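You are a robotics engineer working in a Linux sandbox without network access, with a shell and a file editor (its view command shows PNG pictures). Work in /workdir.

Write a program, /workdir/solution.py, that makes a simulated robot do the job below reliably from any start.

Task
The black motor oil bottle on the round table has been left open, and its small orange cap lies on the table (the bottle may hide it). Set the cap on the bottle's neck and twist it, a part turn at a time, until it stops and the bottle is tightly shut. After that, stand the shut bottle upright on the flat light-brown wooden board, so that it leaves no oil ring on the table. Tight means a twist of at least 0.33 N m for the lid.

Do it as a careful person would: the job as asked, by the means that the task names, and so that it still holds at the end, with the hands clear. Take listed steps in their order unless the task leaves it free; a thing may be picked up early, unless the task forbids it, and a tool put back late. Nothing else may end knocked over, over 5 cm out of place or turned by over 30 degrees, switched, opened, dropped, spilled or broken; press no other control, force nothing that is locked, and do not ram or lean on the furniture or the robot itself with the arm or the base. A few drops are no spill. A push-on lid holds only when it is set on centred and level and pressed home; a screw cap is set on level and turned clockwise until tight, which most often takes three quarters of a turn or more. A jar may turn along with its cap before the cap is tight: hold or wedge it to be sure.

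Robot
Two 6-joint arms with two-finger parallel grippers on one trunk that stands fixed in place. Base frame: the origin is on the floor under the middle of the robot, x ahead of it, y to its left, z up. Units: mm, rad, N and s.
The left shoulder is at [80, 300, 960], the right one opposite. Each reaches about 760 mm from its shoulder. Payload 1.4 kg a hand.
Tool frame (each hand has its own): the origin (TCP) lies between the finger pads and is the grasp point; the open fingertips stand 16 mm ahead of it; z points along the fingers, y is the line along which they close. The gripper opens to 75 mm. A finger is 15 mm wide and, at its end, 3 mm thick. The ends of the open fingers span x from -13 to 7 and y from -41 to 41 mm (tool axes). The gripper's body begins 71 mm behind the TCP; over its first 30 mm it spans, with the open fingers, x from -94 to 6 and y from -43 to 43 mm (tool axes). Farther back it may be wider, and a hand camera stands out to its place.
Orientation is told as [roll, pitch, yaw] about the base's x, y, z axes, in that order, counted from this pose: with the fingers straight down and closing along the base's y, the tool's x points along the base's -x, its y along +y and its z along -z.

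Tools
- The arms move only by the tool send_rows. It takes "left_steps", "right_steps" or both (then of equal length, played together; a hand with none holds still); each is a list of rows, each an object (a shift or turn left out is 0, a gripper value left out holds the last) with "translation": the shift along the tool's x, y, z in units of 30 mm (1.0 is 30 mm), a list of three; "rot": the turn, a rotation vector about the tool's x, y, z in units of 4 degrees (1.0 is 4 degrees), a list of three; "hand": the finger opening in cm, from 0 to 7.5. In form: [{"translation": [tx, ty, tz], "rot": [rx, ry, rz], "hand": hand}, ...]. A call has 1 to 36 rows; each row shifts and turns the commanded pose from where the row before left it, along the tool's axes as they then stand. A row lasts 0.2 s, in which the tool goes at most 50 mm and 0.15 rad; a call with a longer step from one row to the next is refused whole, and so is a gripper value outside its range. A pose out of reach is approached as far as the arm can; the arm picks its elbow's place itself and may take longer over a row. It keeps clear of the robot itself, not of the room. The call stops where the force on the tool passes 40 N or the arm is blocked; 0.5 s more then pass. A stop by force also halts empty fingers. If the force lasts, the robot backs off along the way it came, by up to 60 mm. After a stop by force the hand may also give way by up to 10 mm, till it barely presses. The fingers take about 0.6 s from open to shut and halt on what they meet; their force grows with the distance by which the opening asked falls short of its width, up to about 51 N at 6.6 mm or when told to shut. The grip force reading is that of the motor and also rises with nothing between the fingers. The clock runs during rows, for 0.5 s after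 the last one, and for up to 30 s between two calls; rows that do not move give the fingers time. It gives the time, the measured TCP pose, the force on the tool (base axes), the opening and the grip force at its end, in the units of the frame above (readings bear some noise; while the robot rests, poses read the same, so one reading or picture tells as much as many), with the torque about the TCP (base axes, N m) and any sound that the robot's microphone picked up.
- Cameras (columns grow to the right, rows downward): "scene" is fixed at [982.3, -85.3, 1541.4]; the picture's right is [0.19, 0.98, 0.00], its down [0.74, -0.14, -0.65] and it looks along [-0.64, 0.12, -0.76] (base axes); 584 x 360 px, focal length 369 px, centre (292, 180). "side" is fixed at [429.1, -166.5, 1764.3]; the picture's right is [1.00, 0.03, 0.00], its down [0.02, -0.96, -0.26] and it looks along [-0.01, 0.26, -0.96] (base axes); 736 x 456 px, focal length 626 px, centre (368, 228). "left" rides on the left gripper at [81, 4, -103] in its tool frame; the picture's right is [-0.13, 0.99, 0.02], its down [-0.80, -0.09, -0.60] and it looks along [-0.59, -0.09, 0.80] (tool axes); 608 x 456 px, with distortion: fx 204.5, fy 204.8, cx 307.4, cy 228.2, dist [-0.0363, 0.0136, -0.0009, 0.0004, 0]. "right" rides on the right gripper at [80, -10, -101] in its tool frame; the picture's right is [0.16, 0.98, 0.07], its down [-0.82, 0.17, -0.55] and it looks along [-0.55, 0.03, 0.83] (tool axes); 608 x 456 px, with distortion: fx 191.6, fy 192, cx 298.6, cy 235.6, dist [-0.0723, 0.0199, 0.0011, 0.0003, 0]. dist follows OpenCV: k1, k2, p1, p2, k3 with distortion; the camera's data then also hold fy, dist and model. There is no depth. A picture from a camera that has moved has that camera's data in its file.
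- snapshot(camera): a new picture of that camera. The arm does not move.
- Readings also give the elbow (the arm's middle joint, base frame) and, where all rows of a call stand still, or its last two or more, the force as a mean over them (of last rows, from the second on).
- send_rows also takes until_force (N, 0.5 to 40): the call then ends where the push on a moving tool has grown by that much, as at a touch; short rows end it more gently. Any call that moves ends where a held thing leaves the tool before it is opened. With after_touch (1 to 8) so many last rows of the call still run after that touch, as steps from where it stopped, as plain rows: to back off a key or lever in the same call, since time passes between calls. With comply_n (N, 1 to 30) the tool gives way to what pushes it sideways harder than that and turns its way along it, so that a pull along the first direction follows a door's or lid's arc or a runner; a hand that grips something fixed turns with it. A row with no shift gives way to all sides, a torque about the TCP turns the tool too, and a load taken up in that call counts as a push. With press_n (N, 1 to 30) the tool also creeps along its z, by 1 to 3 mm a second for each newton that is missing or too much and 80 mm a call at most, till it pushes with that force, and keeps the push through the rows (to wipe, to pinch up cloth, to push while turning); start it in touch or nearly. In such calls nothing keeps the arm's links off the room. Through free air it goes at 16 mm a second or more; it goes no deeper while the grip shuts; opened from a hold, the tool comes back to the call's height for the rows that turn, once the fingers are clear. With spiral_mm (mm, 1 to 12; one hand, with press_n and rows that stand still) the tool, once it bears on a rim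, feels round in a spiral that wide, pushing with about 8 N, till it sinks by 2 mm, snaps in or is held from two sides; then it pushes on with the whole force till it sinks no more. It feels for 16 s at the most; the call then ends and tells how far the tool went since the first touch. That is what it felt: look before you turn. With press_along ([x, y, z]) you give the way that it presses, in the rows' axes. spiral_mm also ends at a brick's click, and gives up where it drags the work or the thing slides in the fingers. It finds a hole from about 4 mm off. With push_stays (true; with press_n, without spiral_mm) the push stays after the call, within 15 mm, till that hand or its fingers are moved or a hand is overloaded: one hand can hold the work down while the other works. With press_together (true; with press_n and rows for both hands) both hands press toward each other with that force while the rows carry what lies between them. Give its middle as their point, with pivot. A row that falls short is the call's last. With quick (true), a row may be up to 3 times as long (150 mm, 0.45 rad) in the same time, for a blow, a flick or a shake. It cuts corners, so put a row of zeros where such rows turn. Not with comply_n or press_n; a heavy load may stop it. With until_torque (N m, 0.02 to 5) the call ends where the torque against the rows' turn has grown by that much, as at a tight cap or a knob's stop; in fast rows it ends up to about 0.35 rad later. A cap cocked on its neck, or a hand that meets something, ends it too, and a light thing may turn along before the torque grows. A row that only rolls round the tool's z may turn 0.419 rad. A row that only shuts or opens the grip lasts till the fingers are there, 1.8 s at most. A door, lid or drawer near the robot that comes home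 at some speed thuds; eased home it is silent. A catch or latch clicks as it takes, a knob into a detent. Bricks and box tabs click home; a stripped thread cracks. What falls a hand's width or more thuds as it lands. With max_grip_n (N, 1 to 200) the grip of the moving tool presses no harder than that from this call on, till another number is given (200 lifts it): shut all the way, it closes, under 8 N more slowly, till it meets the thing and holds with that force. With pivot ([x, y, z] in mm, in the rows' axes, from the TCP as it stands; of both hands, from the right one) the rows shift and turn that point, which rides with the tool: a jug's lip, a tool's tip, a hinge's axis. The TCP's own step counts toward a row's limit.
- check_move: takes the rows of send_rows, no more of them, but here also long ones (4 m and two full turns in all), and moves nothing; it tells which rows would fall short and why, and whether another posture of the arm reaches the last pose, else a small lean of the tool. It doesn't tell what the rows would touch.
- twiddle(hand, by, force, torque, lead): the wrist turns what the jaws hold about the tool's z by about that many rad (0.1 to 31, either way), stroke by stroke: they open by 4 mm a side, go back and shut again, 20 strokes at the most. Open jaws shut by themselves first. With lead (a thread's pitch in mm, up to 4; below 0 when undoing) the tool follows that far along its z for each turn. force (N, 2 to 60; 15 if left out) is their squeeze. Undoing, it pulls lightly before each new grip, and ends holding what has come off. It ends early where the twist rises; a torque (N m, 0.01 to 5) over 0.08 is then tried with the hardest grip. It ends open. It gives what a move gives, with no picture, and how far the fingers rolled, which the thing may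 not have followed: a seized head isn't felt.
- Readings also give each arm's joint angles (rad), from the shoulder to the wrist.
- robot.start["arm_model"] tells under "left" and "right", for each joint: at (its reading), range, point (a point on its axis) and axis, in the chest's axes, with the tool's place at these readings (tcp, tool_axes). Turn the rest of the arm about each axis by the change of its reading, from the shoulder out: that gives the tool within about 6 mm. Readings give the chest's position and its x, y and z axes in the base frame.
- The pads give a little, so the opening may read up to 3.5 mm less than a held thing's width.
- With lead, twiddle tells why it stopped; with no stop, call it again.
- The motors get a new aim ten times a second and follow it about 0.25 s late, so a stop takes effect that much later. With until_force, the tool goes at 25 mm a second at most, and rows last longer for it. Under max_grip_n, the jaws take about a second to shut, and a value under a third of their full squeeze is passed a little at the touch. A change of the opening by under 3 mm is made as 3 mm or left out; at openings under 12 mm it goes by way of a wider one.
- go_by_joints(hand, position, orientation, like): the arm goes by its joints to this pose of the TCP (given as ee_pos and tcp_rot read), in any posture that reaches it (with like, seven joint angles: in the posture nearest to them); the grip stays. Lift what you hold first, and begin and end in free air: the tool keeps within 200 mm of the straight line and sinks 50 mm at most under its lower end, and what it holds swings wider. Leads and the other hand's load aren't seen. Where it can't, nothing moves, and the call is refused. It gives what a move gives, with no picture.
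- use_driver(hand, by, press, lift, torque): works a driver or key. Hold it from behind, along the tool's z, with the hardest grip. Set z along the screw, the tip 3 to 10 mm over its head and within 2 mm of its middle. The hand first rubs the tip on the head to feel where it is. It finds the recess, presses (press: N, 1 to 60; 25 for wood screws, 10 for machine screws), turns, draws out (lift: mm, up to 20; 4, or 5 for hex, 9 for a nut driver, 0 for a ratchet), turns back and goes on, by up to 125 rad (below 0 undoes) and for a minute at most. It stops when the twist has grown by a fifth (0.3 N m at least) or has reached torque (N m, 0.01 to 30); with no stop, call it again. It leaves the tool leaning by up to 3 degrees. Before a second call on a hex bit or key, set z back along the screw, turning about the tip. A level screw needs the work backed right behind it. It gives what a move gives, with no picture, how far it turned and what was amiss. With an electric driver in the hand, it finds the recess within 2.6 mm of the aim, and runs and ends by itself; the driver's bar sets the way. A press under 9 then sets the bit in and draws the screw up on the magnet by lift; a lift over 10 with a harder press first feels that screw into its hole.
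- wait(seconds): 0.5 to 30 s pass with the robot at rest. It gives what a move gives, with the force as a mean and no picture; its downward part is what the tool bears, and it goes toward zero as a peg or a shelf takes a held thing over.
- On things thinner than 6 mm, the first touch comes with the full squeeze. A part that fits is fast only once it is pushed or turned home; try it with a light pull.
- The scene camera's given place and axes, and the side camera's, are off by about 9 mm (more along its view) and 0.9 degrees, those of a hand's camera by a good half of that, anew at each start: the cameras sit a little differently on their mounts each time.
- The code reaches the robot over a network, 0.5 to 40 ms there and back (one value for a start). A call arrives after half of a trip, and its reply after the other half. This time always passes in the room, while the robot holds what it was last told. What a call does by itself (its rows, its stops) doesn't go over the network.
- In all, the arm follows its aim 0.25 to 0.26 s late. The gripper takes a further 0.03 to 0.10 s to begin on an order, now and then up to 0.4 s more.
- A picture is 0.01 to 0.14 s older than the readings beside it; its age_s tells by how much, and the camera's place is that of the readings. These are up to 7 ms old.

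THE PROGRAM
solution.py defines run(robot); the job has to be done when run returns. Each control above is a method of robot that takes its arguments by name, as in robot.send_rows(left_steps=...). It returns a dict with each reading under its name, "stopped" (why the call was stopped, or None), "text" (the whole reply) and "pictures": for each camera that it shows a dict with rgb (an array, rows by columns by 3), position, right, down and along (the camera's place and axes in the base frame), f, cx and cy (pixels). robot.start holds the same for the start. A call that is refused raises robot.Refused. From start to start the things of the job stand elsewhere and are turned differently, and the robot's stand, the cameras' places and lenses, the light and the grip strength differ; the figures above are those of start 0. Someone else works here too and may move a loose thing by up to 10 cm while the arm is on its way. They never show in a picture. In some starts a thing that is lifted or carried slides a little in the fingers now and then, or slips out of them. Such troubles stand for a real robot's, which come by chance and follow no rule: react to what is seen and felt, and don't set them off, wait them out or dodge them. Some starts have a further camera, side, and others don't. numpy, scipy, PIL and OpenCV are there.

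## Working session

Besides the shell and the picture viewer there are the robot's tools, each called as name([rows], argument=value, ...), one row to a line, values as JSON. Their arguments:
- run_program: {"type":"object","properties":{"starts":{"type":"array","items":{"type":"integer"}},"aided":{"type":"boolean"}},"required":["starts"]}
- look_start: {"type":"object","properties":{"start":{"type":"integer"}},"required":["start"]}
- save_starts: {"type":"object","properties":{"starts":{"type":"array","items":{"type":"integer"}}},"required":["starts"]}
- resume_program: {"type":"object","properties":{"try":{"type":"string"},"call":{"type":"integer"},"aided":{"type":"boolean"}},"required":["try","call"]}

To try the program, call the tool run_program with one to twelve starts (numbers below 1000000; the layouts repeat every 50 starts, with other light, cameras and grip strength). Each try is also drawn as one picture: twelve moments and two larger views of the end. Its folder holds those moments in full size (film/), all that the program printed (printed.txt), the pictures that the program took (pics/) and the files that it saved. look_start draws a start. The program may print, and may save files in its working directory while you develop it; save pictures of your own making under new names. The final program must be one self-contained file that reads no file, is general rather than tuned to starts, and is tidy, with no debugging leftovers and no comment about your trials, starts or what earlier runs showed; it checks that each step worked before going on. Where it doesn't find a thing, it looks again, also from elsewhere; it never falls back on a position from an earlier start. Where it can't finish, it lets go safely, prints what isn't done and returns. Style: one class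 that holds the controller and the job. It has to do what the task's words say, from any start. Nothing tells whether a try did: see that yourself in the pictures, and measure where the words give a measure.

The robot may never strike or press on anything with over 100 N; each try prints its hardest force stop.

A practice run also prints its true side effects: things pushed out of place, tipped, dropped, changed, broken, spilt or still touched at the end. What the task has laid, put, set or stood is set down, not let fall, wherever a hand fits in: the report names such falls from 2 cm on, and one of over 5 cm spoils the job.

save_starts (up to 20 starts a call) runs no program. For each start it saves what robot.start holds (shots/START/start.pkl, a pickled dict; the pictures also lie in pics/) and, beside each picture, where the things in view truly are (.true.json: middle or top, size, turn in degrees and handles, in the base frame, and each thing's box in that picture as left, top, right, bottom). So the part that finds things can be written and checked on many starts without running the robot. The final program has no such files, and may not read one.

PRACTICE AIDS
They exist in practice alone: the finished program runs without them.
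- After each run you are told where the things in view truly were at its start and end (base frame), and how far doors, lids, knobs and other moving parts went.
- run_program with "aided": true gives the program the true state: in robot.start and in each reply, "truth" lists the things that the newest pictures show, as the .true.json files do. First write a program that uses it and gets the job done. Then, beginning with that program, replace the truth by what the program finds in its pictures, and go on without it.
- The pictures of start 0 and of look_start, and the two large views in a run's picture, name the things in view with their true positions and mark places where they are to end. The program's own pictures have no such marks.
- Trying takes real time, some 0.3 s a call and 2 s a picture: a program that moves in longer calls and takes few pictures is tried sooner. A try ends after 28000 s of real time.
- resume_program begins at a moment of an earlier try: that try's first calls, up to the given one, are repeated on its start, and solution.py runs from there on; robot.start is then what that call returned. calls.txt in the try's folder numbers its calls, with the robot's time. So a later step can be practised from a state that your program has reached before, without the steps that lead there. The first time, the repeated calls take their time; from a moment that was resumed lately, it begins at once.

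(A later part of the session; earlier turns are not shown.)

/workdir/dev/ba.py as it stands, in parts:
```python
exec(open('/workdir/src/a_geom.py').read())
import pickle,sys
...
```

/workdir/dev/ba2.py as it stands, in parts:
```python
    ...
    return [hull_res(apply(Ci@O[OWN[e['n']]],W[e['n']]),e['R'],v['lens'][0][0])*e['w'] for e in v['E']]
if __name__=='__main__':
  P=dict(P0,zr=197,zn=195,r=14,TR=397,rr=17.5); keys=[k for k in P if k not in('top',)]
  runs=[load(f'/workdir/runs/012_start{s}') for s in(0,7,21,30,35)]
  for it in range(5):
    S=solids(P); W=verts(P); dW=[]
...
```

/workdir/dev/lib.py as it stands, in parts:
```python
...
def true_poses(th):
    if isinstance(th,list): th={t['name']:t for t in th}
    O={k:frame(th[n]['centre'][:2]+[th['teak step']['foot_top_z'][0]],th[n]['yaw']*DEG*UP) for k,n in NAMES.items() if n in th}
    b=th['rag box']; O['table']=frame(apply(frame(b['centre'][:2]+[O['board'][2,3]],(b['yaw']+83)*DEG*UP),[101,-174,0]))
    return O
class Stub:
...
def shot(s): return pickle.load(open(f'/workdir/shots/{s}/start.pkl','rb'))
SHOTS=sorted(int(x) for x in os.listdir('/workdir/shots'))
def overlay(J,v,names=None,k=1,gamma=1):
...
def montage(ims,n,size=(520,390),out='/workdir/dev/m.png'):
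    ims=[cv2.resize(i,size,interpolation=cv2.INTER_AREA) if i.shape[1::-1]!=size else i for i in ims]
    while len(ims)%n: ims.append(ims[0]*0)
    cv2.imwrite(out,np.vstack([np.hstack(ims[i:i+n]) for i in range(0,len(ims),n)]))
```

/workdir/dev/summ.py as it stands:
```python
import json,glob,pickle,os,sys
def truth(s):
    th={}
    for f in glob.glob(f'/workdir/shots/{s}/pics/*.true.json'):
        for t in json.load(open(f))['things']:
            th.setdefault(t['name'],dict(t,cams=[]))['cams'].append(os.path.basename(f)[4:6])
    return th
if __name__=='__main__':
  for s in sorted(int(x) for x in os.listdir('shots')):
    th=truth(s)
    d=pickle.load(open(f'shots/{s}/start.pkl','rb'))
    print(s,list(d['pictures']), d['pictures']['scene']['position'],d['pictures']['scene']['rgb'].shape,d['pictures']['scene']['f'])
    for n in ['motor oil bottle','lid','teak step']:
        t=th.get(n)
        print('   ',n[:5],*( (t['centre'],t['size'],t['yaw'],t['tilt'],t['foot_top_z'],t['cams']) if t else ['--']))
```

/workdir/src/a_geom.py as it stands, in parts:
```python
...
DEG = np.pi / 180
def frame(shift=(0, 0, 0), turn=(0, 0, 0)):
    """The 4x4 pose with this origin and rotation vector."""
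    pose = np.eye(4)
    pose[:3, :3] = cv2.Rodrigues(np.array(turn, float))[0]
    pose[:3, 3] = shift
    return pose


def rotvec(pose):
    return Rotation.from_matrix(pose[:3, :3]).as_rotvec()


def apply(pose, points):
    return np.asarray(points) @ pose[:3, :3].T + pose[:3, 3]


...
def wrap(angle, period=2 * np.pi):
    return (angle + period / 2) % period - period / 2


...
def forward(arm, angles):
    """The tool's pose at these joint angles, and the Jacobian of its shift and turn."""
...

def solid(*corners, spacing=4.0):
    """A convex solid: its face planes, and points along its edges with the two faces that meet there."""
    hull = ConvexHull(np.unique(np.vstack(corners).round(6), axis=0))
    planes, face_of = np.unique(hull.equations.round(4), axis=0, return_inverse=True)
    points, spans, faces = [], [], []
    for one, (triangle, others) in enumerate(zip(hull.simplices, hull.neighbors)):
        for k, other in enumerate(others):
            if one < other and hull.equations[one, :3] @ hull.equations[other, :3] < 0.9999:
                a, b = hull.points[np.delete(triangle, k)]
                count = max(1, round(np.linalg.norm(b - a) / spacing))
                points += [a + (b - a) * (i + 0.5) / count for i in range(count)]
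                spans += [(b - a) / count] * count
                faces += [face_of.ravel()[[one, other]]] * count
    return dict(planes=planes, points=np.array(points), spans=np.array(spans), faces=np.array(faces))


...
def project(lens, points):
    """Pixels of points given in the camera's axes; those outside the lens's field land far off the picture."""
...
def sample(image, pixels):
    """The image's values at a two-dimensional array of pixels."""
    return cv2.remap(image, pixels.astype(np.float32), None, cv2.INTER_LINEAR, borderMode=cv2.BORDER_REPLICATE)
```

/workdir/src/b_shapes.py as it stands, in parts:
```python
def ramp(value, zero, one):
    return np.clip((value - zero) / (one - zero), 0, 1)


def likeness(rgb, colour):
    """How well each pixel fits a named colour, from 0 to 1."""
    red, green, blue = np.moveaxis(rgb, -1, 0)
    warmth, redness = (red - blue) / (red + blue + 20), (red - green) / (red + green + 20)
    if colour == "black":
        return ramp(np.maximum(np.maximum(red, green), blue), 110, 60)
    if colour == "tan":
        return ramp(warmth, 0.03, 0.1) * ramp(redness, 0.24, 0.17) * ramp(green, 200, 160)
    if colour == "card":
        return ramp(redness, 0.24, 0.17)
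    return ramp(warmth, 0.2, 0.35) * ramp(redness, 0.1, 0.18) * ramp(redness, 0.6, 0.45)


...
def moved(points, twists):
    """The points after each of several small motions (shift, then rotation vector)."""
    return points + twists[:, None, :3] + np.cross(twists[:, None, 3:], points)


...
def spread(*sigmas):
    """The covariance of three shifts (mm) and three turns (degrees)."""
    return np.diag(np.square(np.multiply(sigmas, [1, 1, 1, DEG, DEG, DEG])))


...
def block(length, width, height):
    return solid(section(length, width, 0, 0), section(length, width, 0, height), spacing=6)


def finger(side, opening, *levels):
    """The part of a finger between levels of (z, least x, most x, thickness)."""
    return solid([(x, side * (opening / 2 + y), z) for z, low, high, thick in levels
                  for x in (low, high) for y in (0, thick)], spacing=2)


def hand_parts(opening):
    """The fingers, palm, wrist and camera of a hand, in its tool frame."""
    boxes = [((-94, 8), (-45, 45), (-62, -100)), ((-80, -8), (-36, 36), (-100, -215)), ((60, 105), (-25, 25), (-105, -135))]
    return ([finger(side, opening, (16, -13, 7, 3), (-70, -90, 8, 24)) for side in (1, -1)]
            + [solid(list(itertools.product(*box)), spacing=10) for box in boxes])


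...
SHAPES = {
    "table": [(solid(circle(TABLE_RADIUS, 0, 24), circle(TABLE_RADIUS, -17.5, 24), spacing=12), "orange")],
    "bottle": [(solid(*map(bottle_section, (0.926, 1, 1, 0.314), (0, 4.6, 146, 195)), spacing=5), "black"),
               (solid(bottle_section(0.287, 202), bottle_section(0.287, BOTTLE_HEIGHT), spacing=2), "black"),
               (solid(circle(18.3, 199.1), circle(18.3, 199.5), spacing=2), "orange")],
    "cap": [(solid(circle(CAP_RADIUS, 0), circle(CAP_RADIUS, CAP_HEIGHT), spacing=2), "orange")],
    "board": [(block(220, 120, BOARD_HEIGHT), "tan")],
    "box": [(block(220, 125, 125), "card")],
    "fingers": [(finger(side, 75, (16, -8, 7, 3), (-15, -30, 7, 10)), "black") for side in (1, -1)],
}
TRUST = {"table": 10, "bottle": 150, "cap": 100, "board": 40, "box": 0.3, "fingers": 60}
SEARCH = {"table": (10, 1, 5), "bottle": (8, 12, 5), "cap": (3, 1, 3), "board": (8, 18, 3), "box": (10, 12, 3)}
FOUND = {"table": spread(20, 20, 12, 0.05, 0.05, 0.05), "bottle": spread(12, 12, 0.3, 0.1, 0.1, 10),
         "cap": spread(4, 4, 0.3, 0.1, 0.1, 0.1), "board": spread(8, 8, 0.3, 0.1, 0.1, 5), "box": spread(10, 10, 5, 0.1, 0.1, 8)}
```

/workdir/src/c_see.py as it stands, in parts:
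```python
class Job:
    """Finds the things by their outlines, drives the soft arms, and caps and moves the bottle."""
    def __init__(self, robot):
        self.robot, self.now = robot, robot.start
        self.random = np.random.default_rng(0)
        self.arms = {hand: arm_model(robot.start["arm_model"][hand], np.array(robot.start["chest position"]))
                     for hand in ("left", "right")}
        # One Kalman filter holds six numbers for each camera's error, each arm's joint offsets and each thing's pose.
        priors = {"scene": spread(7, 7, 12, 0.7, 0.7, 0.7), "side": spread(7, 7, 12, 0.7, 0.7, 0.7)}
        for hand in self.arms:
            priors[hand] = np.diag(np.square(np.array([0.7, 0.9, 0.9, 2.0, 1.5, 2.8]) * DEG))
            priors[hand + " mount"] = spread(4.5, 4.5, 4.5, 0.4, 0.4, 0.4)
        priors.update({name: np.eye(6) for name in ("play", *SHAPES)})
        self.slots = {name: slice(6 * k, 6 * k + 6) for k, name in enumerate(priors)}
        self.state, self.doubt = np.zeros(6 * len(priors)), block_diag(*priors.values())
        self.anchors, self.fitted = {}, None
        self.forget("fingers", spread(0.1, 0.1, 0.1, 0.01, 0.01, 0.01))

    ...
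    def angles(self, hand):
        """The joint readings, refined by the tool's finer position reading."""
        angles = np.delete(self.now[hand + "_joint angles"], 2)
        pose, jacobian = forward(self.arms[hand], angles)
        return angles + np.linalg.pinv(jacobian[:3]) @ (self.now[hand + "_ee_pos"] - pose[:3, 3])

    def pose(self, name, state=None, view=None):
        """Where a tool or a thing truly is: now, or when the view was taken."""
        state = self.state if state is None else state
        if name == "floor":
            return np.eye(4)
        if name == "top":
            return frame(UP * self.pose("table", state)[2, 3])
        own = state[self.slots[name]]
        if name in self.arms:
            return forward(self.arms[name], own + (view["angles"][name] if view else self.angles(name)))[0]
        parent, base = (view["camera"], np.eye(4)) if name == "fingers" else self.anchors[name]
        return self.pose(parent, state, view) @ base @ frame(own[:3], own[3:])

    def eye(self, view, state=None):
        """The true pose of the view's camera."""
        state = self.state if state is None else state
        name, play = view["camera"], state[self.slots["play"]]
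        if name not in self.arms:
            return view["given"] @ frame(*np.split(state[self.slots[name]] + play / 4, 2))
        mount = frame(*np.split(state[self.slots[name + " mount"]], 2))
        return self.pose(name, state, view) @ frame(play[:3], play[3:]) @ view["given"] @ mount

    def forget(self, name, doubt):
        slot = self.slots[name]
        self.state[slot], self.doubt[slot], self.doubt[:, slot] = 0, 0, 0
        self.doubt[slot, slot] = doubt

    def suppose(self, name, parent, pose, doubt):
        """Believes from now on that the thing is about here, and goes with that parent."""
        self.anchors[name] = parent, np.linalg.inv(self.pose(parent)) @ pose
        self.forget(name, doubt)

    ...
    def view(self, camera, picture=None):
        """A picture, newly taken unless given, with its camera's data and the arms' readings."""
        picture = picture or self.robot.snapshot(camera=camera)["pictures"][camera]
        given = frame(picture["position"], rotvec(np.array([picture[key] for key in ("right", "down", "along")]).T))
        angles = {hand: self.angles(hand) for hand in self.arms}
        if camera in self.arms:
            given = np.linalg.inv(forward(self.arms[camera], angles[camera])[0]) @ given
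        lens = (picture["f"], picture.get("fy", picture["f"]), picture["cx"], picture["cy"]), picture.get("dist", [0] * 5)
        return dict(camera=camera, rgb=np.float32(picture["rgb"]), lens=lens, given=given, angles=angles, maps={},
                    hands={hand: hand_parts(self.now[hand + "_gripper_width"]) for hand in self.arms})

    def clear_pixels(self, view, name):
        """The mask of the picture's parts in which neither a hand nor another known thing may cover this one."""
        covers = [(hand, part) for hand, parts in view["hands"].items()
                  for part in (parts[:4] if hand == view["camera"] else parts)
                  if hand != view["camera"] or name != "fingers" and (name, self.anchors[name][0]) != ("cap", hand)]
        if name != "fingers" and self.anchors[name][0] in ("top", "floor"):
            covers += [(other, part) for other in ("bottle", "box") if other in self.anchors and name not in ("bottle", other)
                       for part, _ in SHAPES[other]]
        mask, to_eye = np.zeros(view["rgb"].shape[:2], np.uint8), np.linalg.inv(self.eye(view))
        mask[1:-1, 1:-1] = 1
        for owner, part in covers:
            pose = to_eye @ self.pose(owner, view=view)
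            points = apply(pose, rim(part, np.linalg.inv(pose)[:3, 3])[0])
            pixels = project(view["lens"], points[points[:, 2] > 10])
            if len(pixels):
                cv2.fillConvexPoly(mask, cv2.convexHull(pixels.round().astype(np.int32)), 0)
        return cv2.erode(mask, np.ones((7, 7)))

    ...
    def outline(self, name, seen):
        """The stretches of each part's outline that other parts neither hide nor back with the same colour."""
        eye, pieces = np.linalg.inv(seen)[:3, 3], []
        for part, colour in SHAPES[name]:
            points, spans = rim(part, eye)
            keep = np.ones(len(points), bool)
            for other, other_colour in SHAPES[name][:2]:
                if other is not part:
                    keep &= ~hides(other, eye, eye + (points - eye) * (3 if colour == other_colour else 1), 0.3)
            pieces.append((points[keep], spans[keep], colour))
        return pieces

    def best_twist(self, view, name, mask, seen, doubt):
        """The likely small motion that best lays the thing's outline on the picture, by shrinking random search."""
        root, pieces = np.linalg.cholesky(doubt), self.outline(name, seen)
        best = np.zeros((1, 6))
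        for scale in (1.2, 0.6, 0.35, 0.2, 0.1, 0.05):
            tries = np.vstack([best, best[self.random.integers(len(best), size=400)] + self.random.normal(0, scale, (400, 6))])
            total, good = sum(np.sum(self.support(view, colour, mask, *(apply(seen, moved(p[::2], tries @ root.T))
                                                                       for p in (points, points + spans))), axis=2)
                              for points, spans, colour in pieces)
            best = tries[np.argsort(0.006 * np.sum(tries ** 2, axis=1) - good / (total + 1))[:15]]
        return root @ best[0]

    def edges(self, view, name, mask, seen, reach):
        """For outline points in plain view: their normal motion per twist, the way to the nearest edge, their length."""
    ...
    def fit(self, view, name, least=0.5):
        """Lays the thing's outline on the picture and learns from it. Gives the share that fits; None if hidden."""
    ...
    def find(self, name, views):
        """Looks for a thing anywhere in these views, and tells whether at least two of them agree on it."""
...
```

View /workdir/dev/m.png

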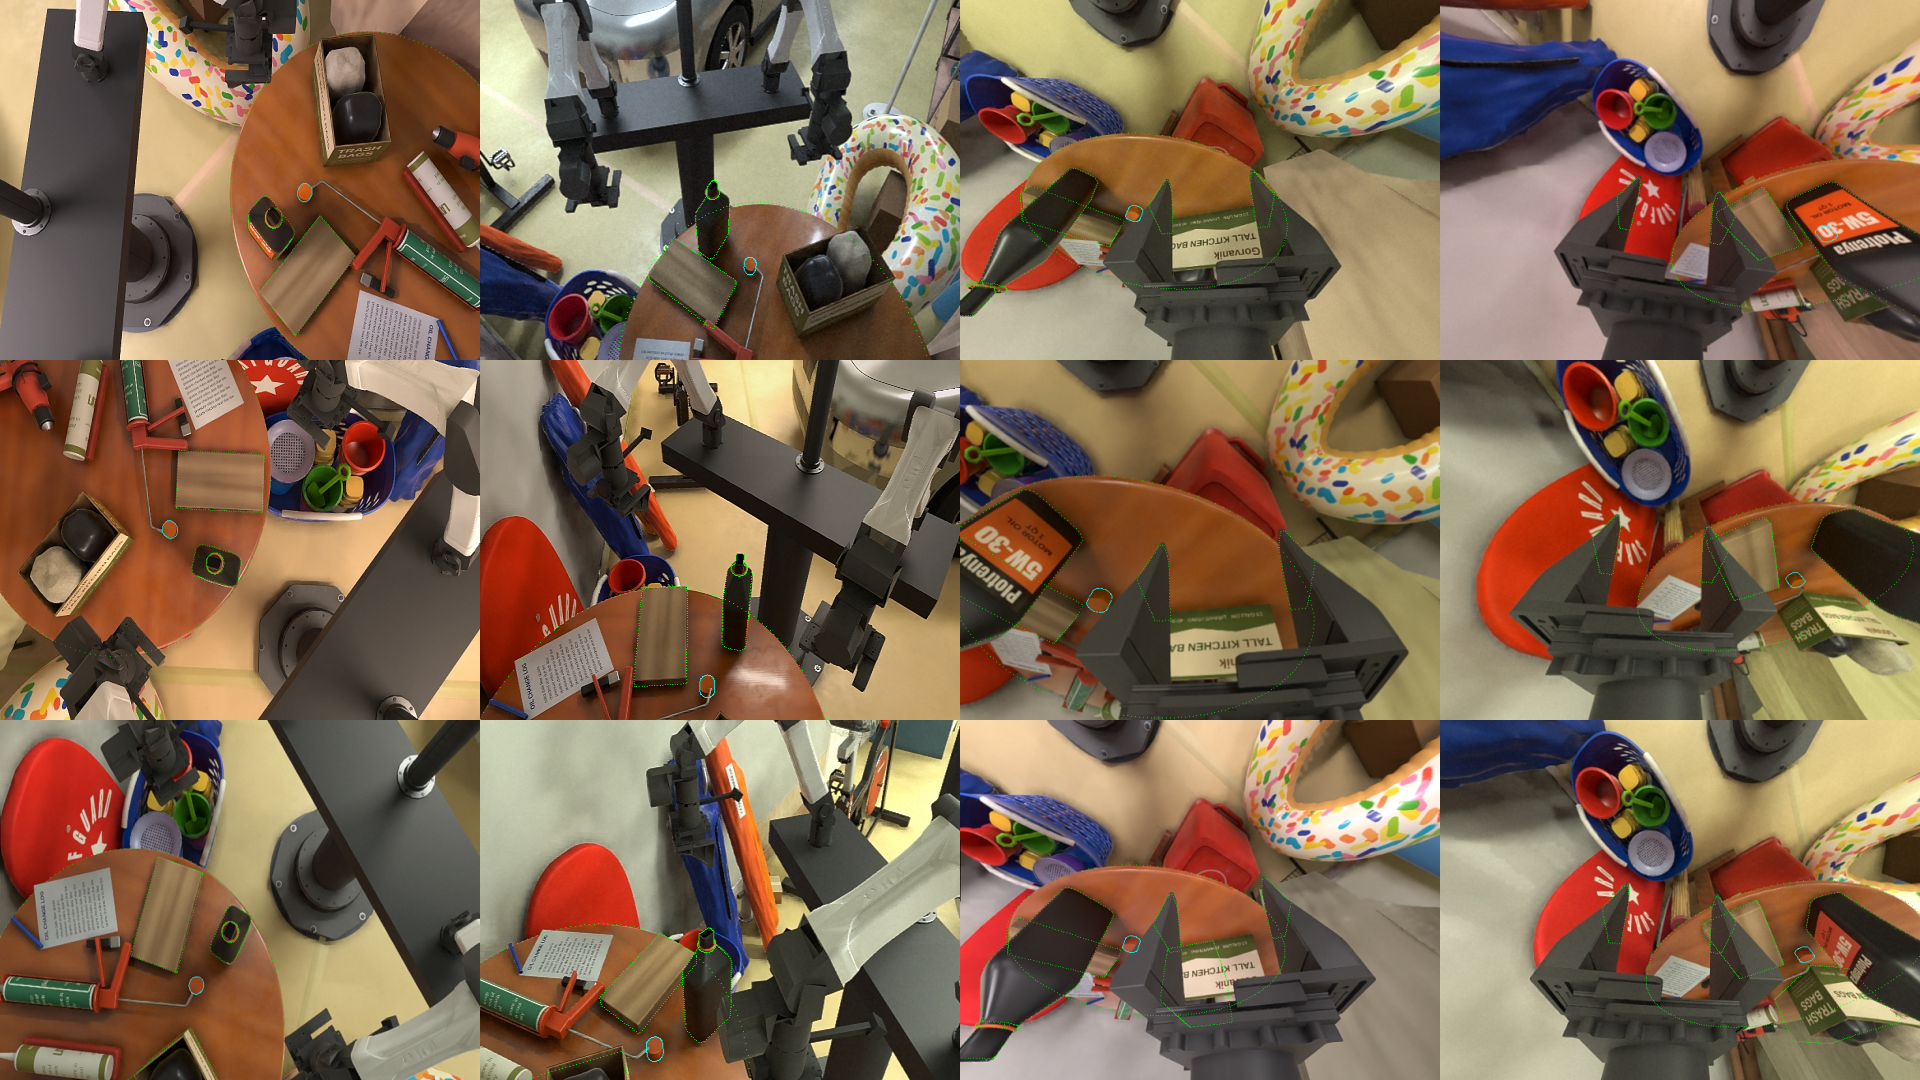

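```bash
cd /workdir/dev; cat > fing.py <<'E'
from lib import *
from scipy.optimize import least_squares
import lib
def levels(p): return [(p[0],p[1],6.5,p[2]),(p[3],p[4],6.5,p[2]+(p[6]-p[2])*(p[0]-p[3])/(p[0]+8)),(-8,p[5],6.5,p[6])]
def setshape(p):
    S=[]
    for side in(1,-1):
        b=finger(side,75,*levels(p)); k=b['points'][:,2]>-7.9; b={n:(x if n=='planes' else x[k]) for n,x in b.items()}; S.append((b,'black'))
    SHAPES['fingers']=S
p=np.array([15,0,2,6,-11,-22,6.])
D=[]
for s in SHOTS:
    st=shot(s)
    for h in('left','right'):
        J=Job(Stub(st)); v=J.view(h,st['pictures'][h]); v['rgb']=v['rgb'].astype(np.uint8); D.append((J,v,J.belief))
    st['pictures']=None
for it in range(3):
    setshape(p); E=[]; X=[]; sh=[]
    for J,v,b in D:
        J.belief=b; v['rgb']=np.float32(v['rgb']); r=J.fit(v,'fingers'); sh.append(r); v['maps']={}
        if r>.6:
            M=np.linalg.inv(J.eye(v))@J.pose('fingers',view=v); X.append(J.state[J.slots[v['camera']+' mount']]/[1,1,1,DEG,DEG,DEG])
            _,miss,_=J.edges(v,'fingers',np.ones(v['rgb'].shape[:2],np.uint8),M,3); k=0
            for side,(pts,sp,_) in zip((1,-1),J.outline('fingers',M)):
                uv=project(v['lens'],apply(M,pts)); t=project(v['lens'],apply(M,pts+sp))-uv; t/=np.linalg.norm(t,axis=1)[:,None]; m=miss[k:k+len(uv)]; k+=len(uv)
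                E.append((v['lens'],M,side,(uv+t[:,::-1]*(1,-1)*m[:,None])[m<9]))
        v['rgb']=v['rgb'].astype(np.uint8)
    X=np.array(X); print('share',np.percentile(sh,[0,5,25,50,90]).round(2).tolist(),'mount mean',X.mean(0).round(2).tolist(),'sd',X.std(0).round(2).tolist())
    def f(p):
        r=[]
        for lens,M,side,uv in E:
            P=project(lens,apply(M,[(x,side*(37.5+y),z) for z,lo,hi,t in levels(p) for x in(lo,hi) for y in(0,t)])); H=ConvexHull(P).equations
            r.append((uv@H[:,:2].T+H[:,2]).max(1))
        return np.concatenate(r)
    o=least_squares(f,p,loss='cauchy',f_scale=.5,diff_step=None,max_nfev=15); p=o.x; print(p.round(2).tolist(),np.median(abs(o.fun)))
setshape(p); ims=[]
for J,v,b in D[:6]:
    im=overlay(J,v,['fingers'],4,.6); c=(project(v['lens'],apply(np.linalg.inv(v['given']),[0,0,5.]))*4).astype(int); ims.append(im[c[1]-120:c[1]+140,c[0]-380:c[0]+380])
montage(ims,2,(760,260))
E
time python3 fing.py
```

```text
share [0.44, 0.55, 0.63, 0.7, 0.85] mount mean [0.36, -3.64, -1.95, 0.08, 0.01, 0.01] sd [2.7, 4.14, 5.87, 0.09, 0.06, 0.06]
[15.34, -1.67, 1.93, 5.28, -11.51, -21.09, 5.89] 0.2994927352012837
share [0.1, 0.52, 0.68, 0.77, 0.84] mount mean [0.66, -2.17, -1.3, 0.04, 0.01, -0.0] sd [2.91, 3.36, 4.87, 0.06, 0.05, 0.0]
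[15.08, -2.16, 1.91, 5.03, -11.63, -21.31, 5.93] 0.23153072000033603
share [0.06, 0.62, 0.7, 0.76, 0.85] mount mean [0.68, -2.26, -1.07, 0.04, 0.01, -0.0] sd [3.23, 3.12, 5.07, 0.06, 0.06, 0.0]
[14.93, -2.42, 1.87, 4.4, -12.13, -21.42, 5.97] 0.24380019182541446
real	0m28.972s
user	0m26.809s
sys	0m2.079s
```

View /workdir/dev/m.png

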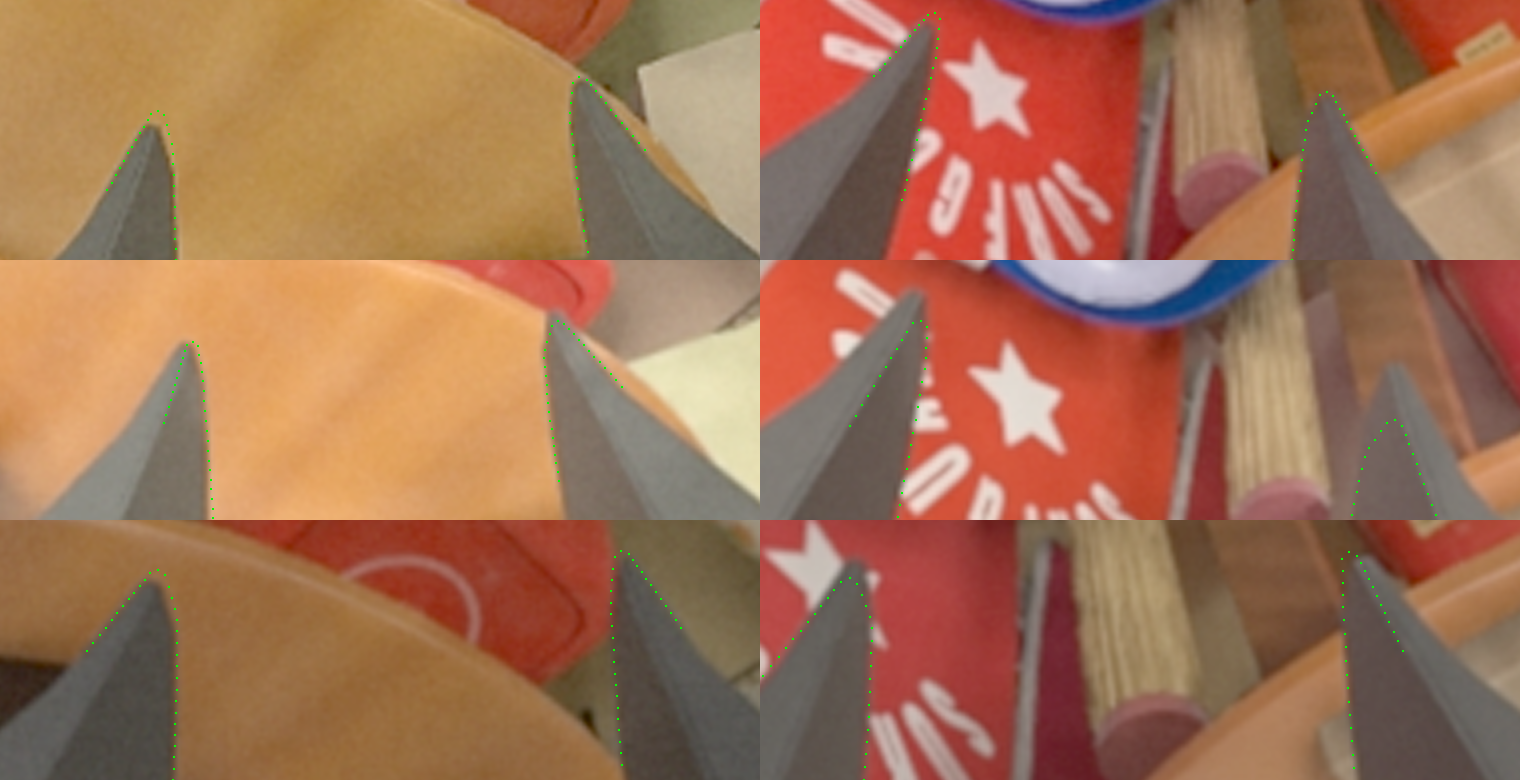

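```bash
cd /workdir/dev; python3 - <<'E'
import re
p='/workdir/src/b_shapes.py'; s=open(p).read()
s=s.replace('''    if colour == "tan":''','''    if colour == "grey":
        return ramp(green, 150, 110) * ramp(np.maximum(np.abs(warmth), 1.5 * np.abs(redness)), 0.25, 0.13)
    if colour == "tan":''')
open(p,'w').write(s)
p='/workdir/src/c_see.py'; s=open(p).read()
s=s.replace('''            return forward(self.arms[name], own + (view["angles"][name] if view else self.angles(name)))[0]
''','''            tool = forward(self.arms[name], own + (view["angles"][name] if view else self.angles(name)))[0]
            return tool @ frame(*np.split(state[self.slots["play"]], 2)) if view and view["camera"] == name else tool
''')
s=s.replace('''@ frame(play[:3], play[3:]) @ view["given"] @ mount''','''@ view["given"] @ mount''')
open(p,'w').write(s)
s=open('fing.py').read()
a=s.index('def levels'); b=s.index('D=[]')
s=s[:a]+'''def levels(p,k): return [[(p[0],p[1],6.5,p[2]),(p[3],p[4],6.5,p[2]+(p[6]-p[2])*(p[0]-p[3])/(p[0]+10)),(-10,p[5],6.5,p[6])],[(-10,p[5],6.5,p[7]),(-42,p[8],6.5,p[9])]][k]
PARTS=[(1,0),(-1,0),(1,1),(-1,1)]
def setshape(p):
    S=[]
    for side,j in PARTS:
        b=finger(side,75,*levels(p,j)); z=b['points'][:,2]; k=(abs(z+10)>.01)&(z>-41.9); b={n:(x if n=='planes' else x[k]) for n,x in b.items()}; S.append((b,'grey'))
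    SHAPES['fingers']=S
p=np.array([14,0,2,6,-11,-22,6.,6,-50,20])
'''+s[b:]
s=s.replace("D.append((J,v,J.belief))","J.forget(h+' mount',spread(4,4,4,.8,.8,.8)); D.append((J,v,J.belief))")
s=s.replace("zip((1,-1),J.outline","zip(PARTS,J.outline").replace("for lens,M,side,uv in E","for lens,M,(side,j),uv in E").replace("in levels(p) for","in levels(p,j) for").replace("range(3)","range(5)").replace("c[1]-120:c[1]+140","c[1]-100:c[1]+220").replace("(760,260)","(760,320)")
open('fing.py','w').write(s)
E
time python3 fing.py
```

```text
share [0.39, 0.49, 0.62, 0.69, 0.76] mount mean [0.16, -1.38, -1.58, -0.29, 0.0, -0.05] sd [2.22, 3.1, 4.65, 0.21, 0.23, 0.38]
[13.52, -4.58, 2.54, 0.02, -16.92, -23.33, 6.85, 6.26, -45.33, 19.78] 0.23105625149588604
share [0.42, 0.59, 0.8, 0.89, 0.96] mount mean [0.3, -1.01, -1.52, -0.15, 0.01, 0.0] sd [2.39, 3.15, 5.54, 0.23, 0.29, 0.31]
[13.87, -4.6, 2.57, -0.05, -17.11, -23.56, 6.91, 6.27, -44.7, 19.75] 0.15146506039650376
share [0.42, 0.59, 0.81, 0.9, 0.97] mount mean [0.31, -0.89, -1.48, -0.07, 0.01, 0.01] sd [2.42, 3.15, 5.55, 0.23, 0.3, 0.32]
[13.99, -4.58, 2.59, -0.07, -17.2, -23.63, 6.93, 6.3, -44.64, 19.73] 0.15149904920446033
share [0.41, 0.59, 0.81, 0.9, 0.97] mount mean [0.31, -0.85, -1.42, -0.04, 0.01, 0.01] sd [2.42, 3.15, 5.59, 0.23, 0.31, 0.32]
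[14.07, -4.56, 2.6, -0.08, -17.26, -23.67, 6.94, 6.32, -44.71, 19.72] 0.15211713825149786
share [0.42, 0.6, 0.81, 0.9, 0.97] mount mean [0.33, -0.84, -1.52, -0.01, 0.01, 0.01] sd [2.42, 3.12, 5.62, 0.23, 0.31, 0.32]
[14.13, -4.54, 2.6, 0.05, -17.23, -23.72, 6.94, 6.33, -44.77, 19.73] 0.1526300830346088
real	1m6.036s
user	1m2.024s
sys	0m3.815s
```

View /workdir/dev/m.png

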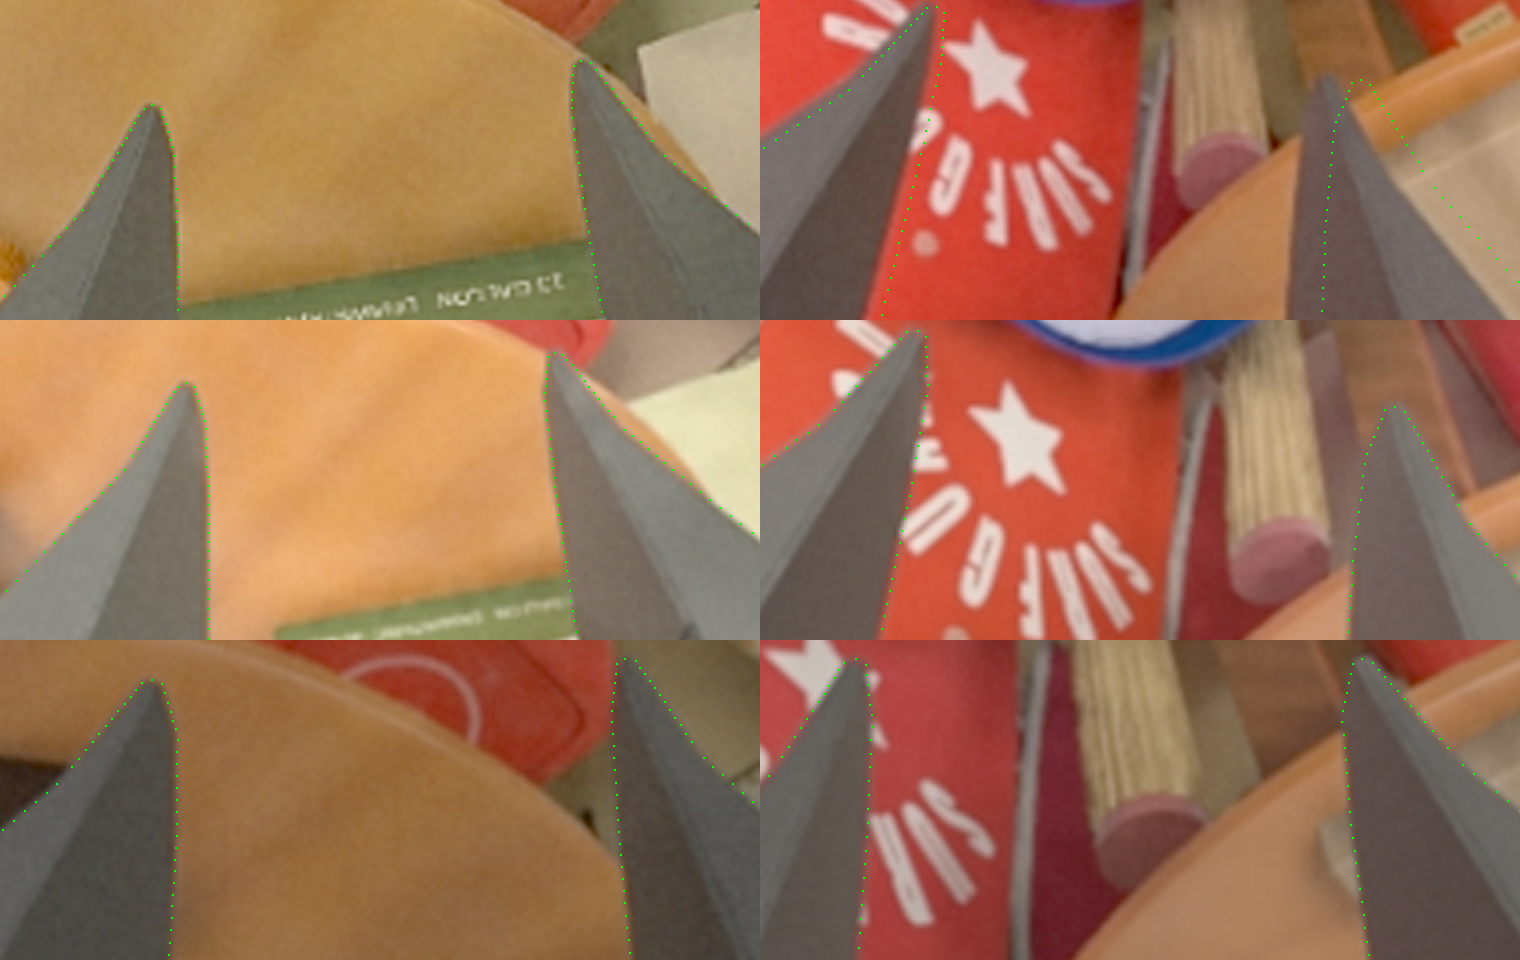

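```bash
cd /workdir/dev; python3 - <<'E'
p='/workdir/src/c_see.py'; s=open(p).read()
s=s.replace('''        for scale in (1.2, 0.6, 0.35, 0.2, 0.1, 0.05):
            tries = np.vstack([best, best[self.random.integers(len(best), size=400)] + self.random.normal(0, scale, (400, 6))])
''','''        for scale, count, keep in ((1.4, 1500, 80), (0.6, 1000, 50), (0.35, 600, 25), (0.2, 400, 10), (0.08, 200, 1)):
            tries = np.vstack([best, self.random.normal(self.random.choice(best, count), scale)])
''').replace("(total + 1))[:15]]","(total + 1))[:keep]]").replace("0.006 * np.sum","0.003 * np.sum").replace("moved(p[::2]","moved(p[::1 + len(p) // 30]")
open(p,'w').write(s)
s=open('fing.py').read()
s=s.replace("spread(4,4,4,.8,.8,.8)","spread(3,3,7,.5,.5,.5)").replace("p=np.array([14,0,2,6,-11,-22,6.,6,-50,20])","p=np.array([14.13, -4.54, 2.6, 0.05, -17.23, -23.72, 6.94, 6.33, -44.77, 19.73,6.5])").replace(",6.5,",",p[10],").replace("range(5)","range(3)")
s=s.replace("    def f(p):","    m=X.mean(0); E=[(l,frame(m[:3],m[3:]*DEG)@M,a,b) for l,M,a,b in E]\n    def f(p):").replace("in D[:6]","in [D[i] for i in np.argsort(sh)[:6]]")
open('fing.py','w').write(s)
E
time python3 fing.py
```

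```text
share [0.44, 0.61, 0.79, 0.9, 0.96] mount mean [0.32, -0.77, -1.49, 0.01, 0.02, 0.01] sd [2.4, 3.1, 5.86, 0.17, 0.2, 0.27]
[14.11, -6.34, 2.31, 1.73, -17.96, -25.48, 6.66, 5.97, -46.32, 19.42, 5.53] 0.521158129671278
share [0.44, 0.62, 0.79, 0.9, 0.96] mount mean [0.31, 0.0, -0.27, -0.01, 0.02, 0.0] sd [2.38, 3.07, 6.03, 0.17, 0.2, 0.26]
[14.18, -5.73, 2.57, 4.43, -15.49, -25.52, 6.92, 6.28, -46.58, 19.74, 5.2] 0.5016608308134778
share [0.45, 0.62, 0.78, 0.9, 0.96] mount mean [0.31, 0.12, -0.37, -0.01, 0.02, 0.0] sd [2.39, 3.09, 5.86, 0.17, 0.2, 0.27]
[14.29, -5.64, 2.49, 3.85, -15.9, -25.58, 6.93, 6.26, -46.51, 19.74, 5.27] 0.4864308010331513
real	0m48.590s
user	0m46.432s
sys	0m2.073s
```

View /workdir/dev/m.png

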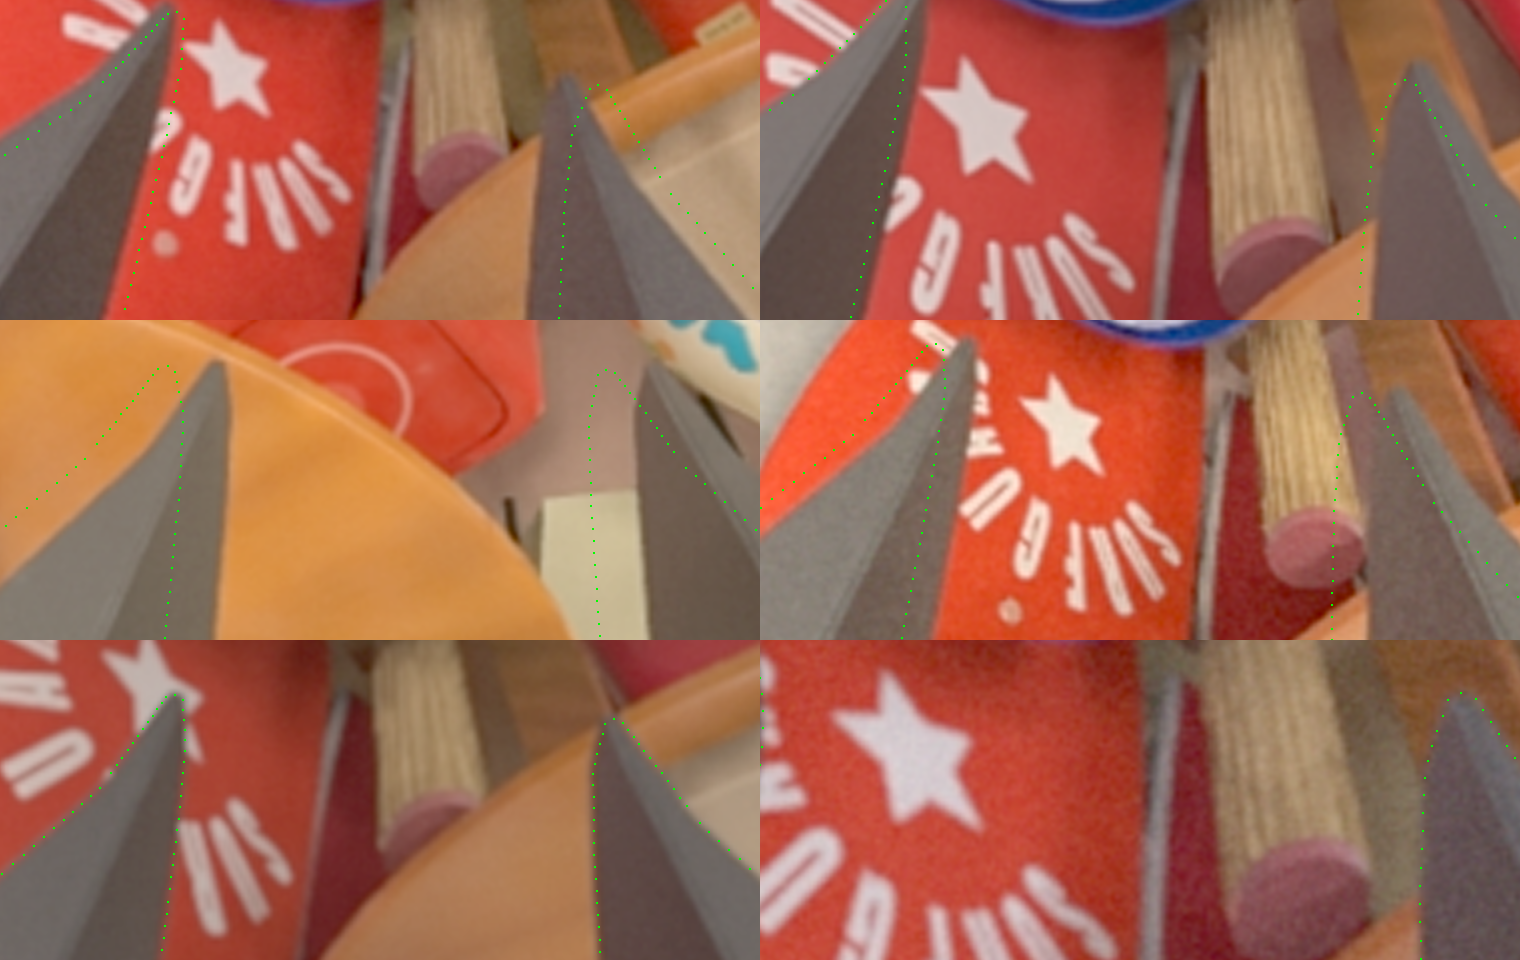

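```bash
cd /workdir/dev; python3 - <<'E'
p='/workdir/src/a_geom.py'; s=open(p).read()
s=s.replace("def solid(*corners, spacing=4.0):","def solid(*corners, spacing=4.0, cuts=()):").replace('''with the two faces that meet there."""''','''with the two faces that meet there.

    Edges at the heights in cuts are left out: there the real thing goes on.
    """''')
s=s.replace("                count = max(1, round(np.linalg.norm(b - a) / spacing))\n","                if a[2] == b[2] and a[2] in cuts:\n                    continue\n                count = max(1, round(np.linalg.norm(b - a) / spacing))\n")
open(p,'w').write(s)
p='/workdir/src/b_shapes.py'; s=open(p).read()
s=s.replace("0.25, 0.13)","0.38, 0.24)").replace('''    if colour == "card":
        return ramp(redness, 0.24, 0.17)
''','')
s=s.replace('''    "box": [(block(220, 125, 125), "card")],
''','').replace(', "box": 0.3','').replace(', "box": (10, 12, 3)','').replace(', "box": spread(10, 10, 5, 0.1, 0.1, 8)','')
a=s.index('def finger'); b=s.index('def hand_parts')
s=s[:a]+'''def finger(side, opening, levels, cuts=()):
    """The part of a finger between levels of (z, least x, thickness)."""
    return solid([(x, side * (opening / 2 + y), z) for z, low, thick in levels for x in (low, 5.5) for y in (0, thick)],
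                 spacing=2, cuts=cuts)


'''+s[b:]
s=s.replace("finger(side, opening, (16, -13, 7, 3), (-70, -90, 8, 24))","finger(side, opening, [(16, -10, 3), (-48, -55, 22), (-70, -90, 24)])")
s=s.replace('''[(finger(side, 75, (16, -8, 7, 3), (-15, -30, 7, 10)), "black") for side in (1, -1)],''','''[(finger(side, 75, levels, cuts=(-10, -42)), "grey") for side in (1, -1) for levels in
                ([(14.3, -5.6, 2.5), (4, -15.7, 4.4), (-10, -25.4, 6.9)], [(-10, -25.4, 6.3), (-42, -46.3, 19.7)])],''')
s=s.replace("BOTTLE_HEIGHT), spacing=2)","BOTTLE_HEIGHT), spacing=2, cuts=[202])")
open(p,'w').write(s)
p='/workdir/src/c_see.py'; s=open(p).read()
s=s.replace('''        if name != "fingers" and self.anchors[name][0] in ("top", "floor"):
            covers += [(other, part) for other in ("bottle", "box") if other in self.anchors and name not in ("bottle", other)
                       for part, _ in SHAPES[other]]
''','''        if name not in ("fingers", "bottle") and self.anchors[name][0] in ("top", "floor") and "bottle" in self.anchors:
            covers += [("bottle", part) for part, _ in SHAPES["bottle"]]
''').replace("in SHAPES[name][:2]:\n                if other is not part:","in SHAPES[name]:\n                if other is not part and other_colour != \"orange\":")
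s+='''
    def carve(self, view):
        """Notes the places where this view shows bare table."""
        to_eye = np.linalg.inv(self.eye(view)) @ self.pose("top")
        pixels = project(view["lens"], apply(to_eye, GROUND))
        self.bare += likeness(sample(view["rgb"], pixels), "orange") * sample(self.clear_pixels(view, "table"), pixels)
'''
s=s.replace("self.anchors, self.fitted = {}, None","self.anchors, self.fitted, self.bare = {}, None, np.zeros(GROUND.shape[:2])")
open(p,'w').write(s)
open('/workdir/src/b_shapes.py','a').write("GROUND = np.moveaxis(np.mgrid[320:850:5, -300:480:5, 0:1], 0, -1)[:, :, 0]\n")
E
cat > t_find.py <<'E'
from lib import *
CAMS=os.environ.get('CAMS','side,scene,left,right').split(',')
def one(s):
    st=shot(s); O=true_poses(truth(s)); J=Job(Stub(st)); V=[J.view(c,st['pictures'][c]) for c in CAMS]
    out=[f'{s}']; bad=False
    J.suppose('table','floor',frame((780,100,728)),spread(100,100,12,.05,.05,.05))
    f=[J.fit(v,'fingers') for v in V[-2:]]; out.append(f'f {min(f):.2f}'); e0=np.zeros(3); S=[min(f)]
    for n in('bottle','table','board','cap'):
        ok=J.find(n,V)
        if ok:
            P=J.pose(n); d=P[:3,3]-O[n][:3,3]-e0; a=wrap(rotvec(P)[2]-rotvec(O[n])[2],np.pi)/DEG*(n in('bottle','board')); e=f"{d.round().astype(int)} {a:.0f}"
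            if n=='bottle': e0=d
        b=not ok or np.linalg.norm(d)>dict(bottle=25,table=25).get(n,8) or abs(a)>4; bad|=b; S.append(max(J.dbg)[0])
        if b: out.append(f"{n} {e if ok else 'NONE'} {max(J.dbg)[1]}")
    for v in V: J.carve(v)
    return ' '.join(out),[overlay(J,v) for v in V] if bad else [],bad,e0,S,J.bare
if __name__=='__main__':
    from multiprocessing import Pool
    R=Pool(2).map(one,[int(a) for a in sys.argv[1:]] or SHOTS)
    for r in R:
        if r[2]: print(r[0])
    e=np.array([r[3] for r in R]); print('bottle err',np.median(e,0),e.std(0)); print(np.percentile([r[4] for r in R],[0,10,50],axis=0).round(2).tolist())
    ims=sum([r[1] for r in R],[])[:3*len(CAMS)]
    if ims: montage(ims,len(CAMS),(480,360))
    montage([np.uint8(np.clip(r[5][::-1,::-1]*200,0,255)) for r in R[:24]],6,(234,159),'/workdir/dev/m1.png')
E
time python3 t_find.py
```

```text
9 f 0.95 cap NONE [0.84, 0.44]
10 f 0.92 board [-7 -7  0] -1 [0.98, 0.66, 0.99, 0.97]
20 f 0.93 cap NONE [0.51, 0.35, 0.69]
22 f 0.93 board [ 12 -10   1] 0 [0.81, 0.79, 0.96, 0.81] cap [ 9 -5  1] 0 [0.85, 0.82, 0.95]
23 f 0.93 table NONE [0.78, 0.47, 0.12, 0.52]
25 f 0.92 board [-1  5  7] 1 [0.98, 0.73, 0.94, 0.85] cap [-3  6  5] 0 [0.98, 0.89, 0.9]
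26 f 0.90 board [-7 -5  4] -1 [0.9, 0.96, 1.0, 0.9] cap [-6 -5  4] 0 [0.99, 0.95]
35 f 0.95 board [ 9 -2  3] 1 [0.85, 0.91, 0.67, 0.87]
36 f 0.93 board [-10  -6   6] -0 [0.89, 0.77, 0.91, 0.87] cap [-7 -1  5] 0 [0.93, 0.96, 0.7]
3102 f 0.94 board [12  6  5] 1 [0.67, 0.97, 0.93, 0.92] cap [10  6  5] 0 [0.91, 0.72, 0.91]
6255 f 0.93 bottle NONE [0.53, 0.77, 0.53, 0.49]
120010 f 0.93 cap NONE [0.91]
340012 f 0.92 board [8 0 6] -0 [0.96, 0.95, 0.9, 0.78] cap [8 2 6] 0 [0.97, 0.87, 0.84]
bottle err [ 1.   0.4 -2.9] [5.3 4.  3.6]
[[0.84, 0.73, 0.29, 1.27, 0.34], [0.88, 1.26, 0.66, 1.41, 0.93], [0.93, 1.69, 1.14, 1.89, 1.46]]
real	2m57.838s
user	5m31.202s
sys	0m0.921s
```

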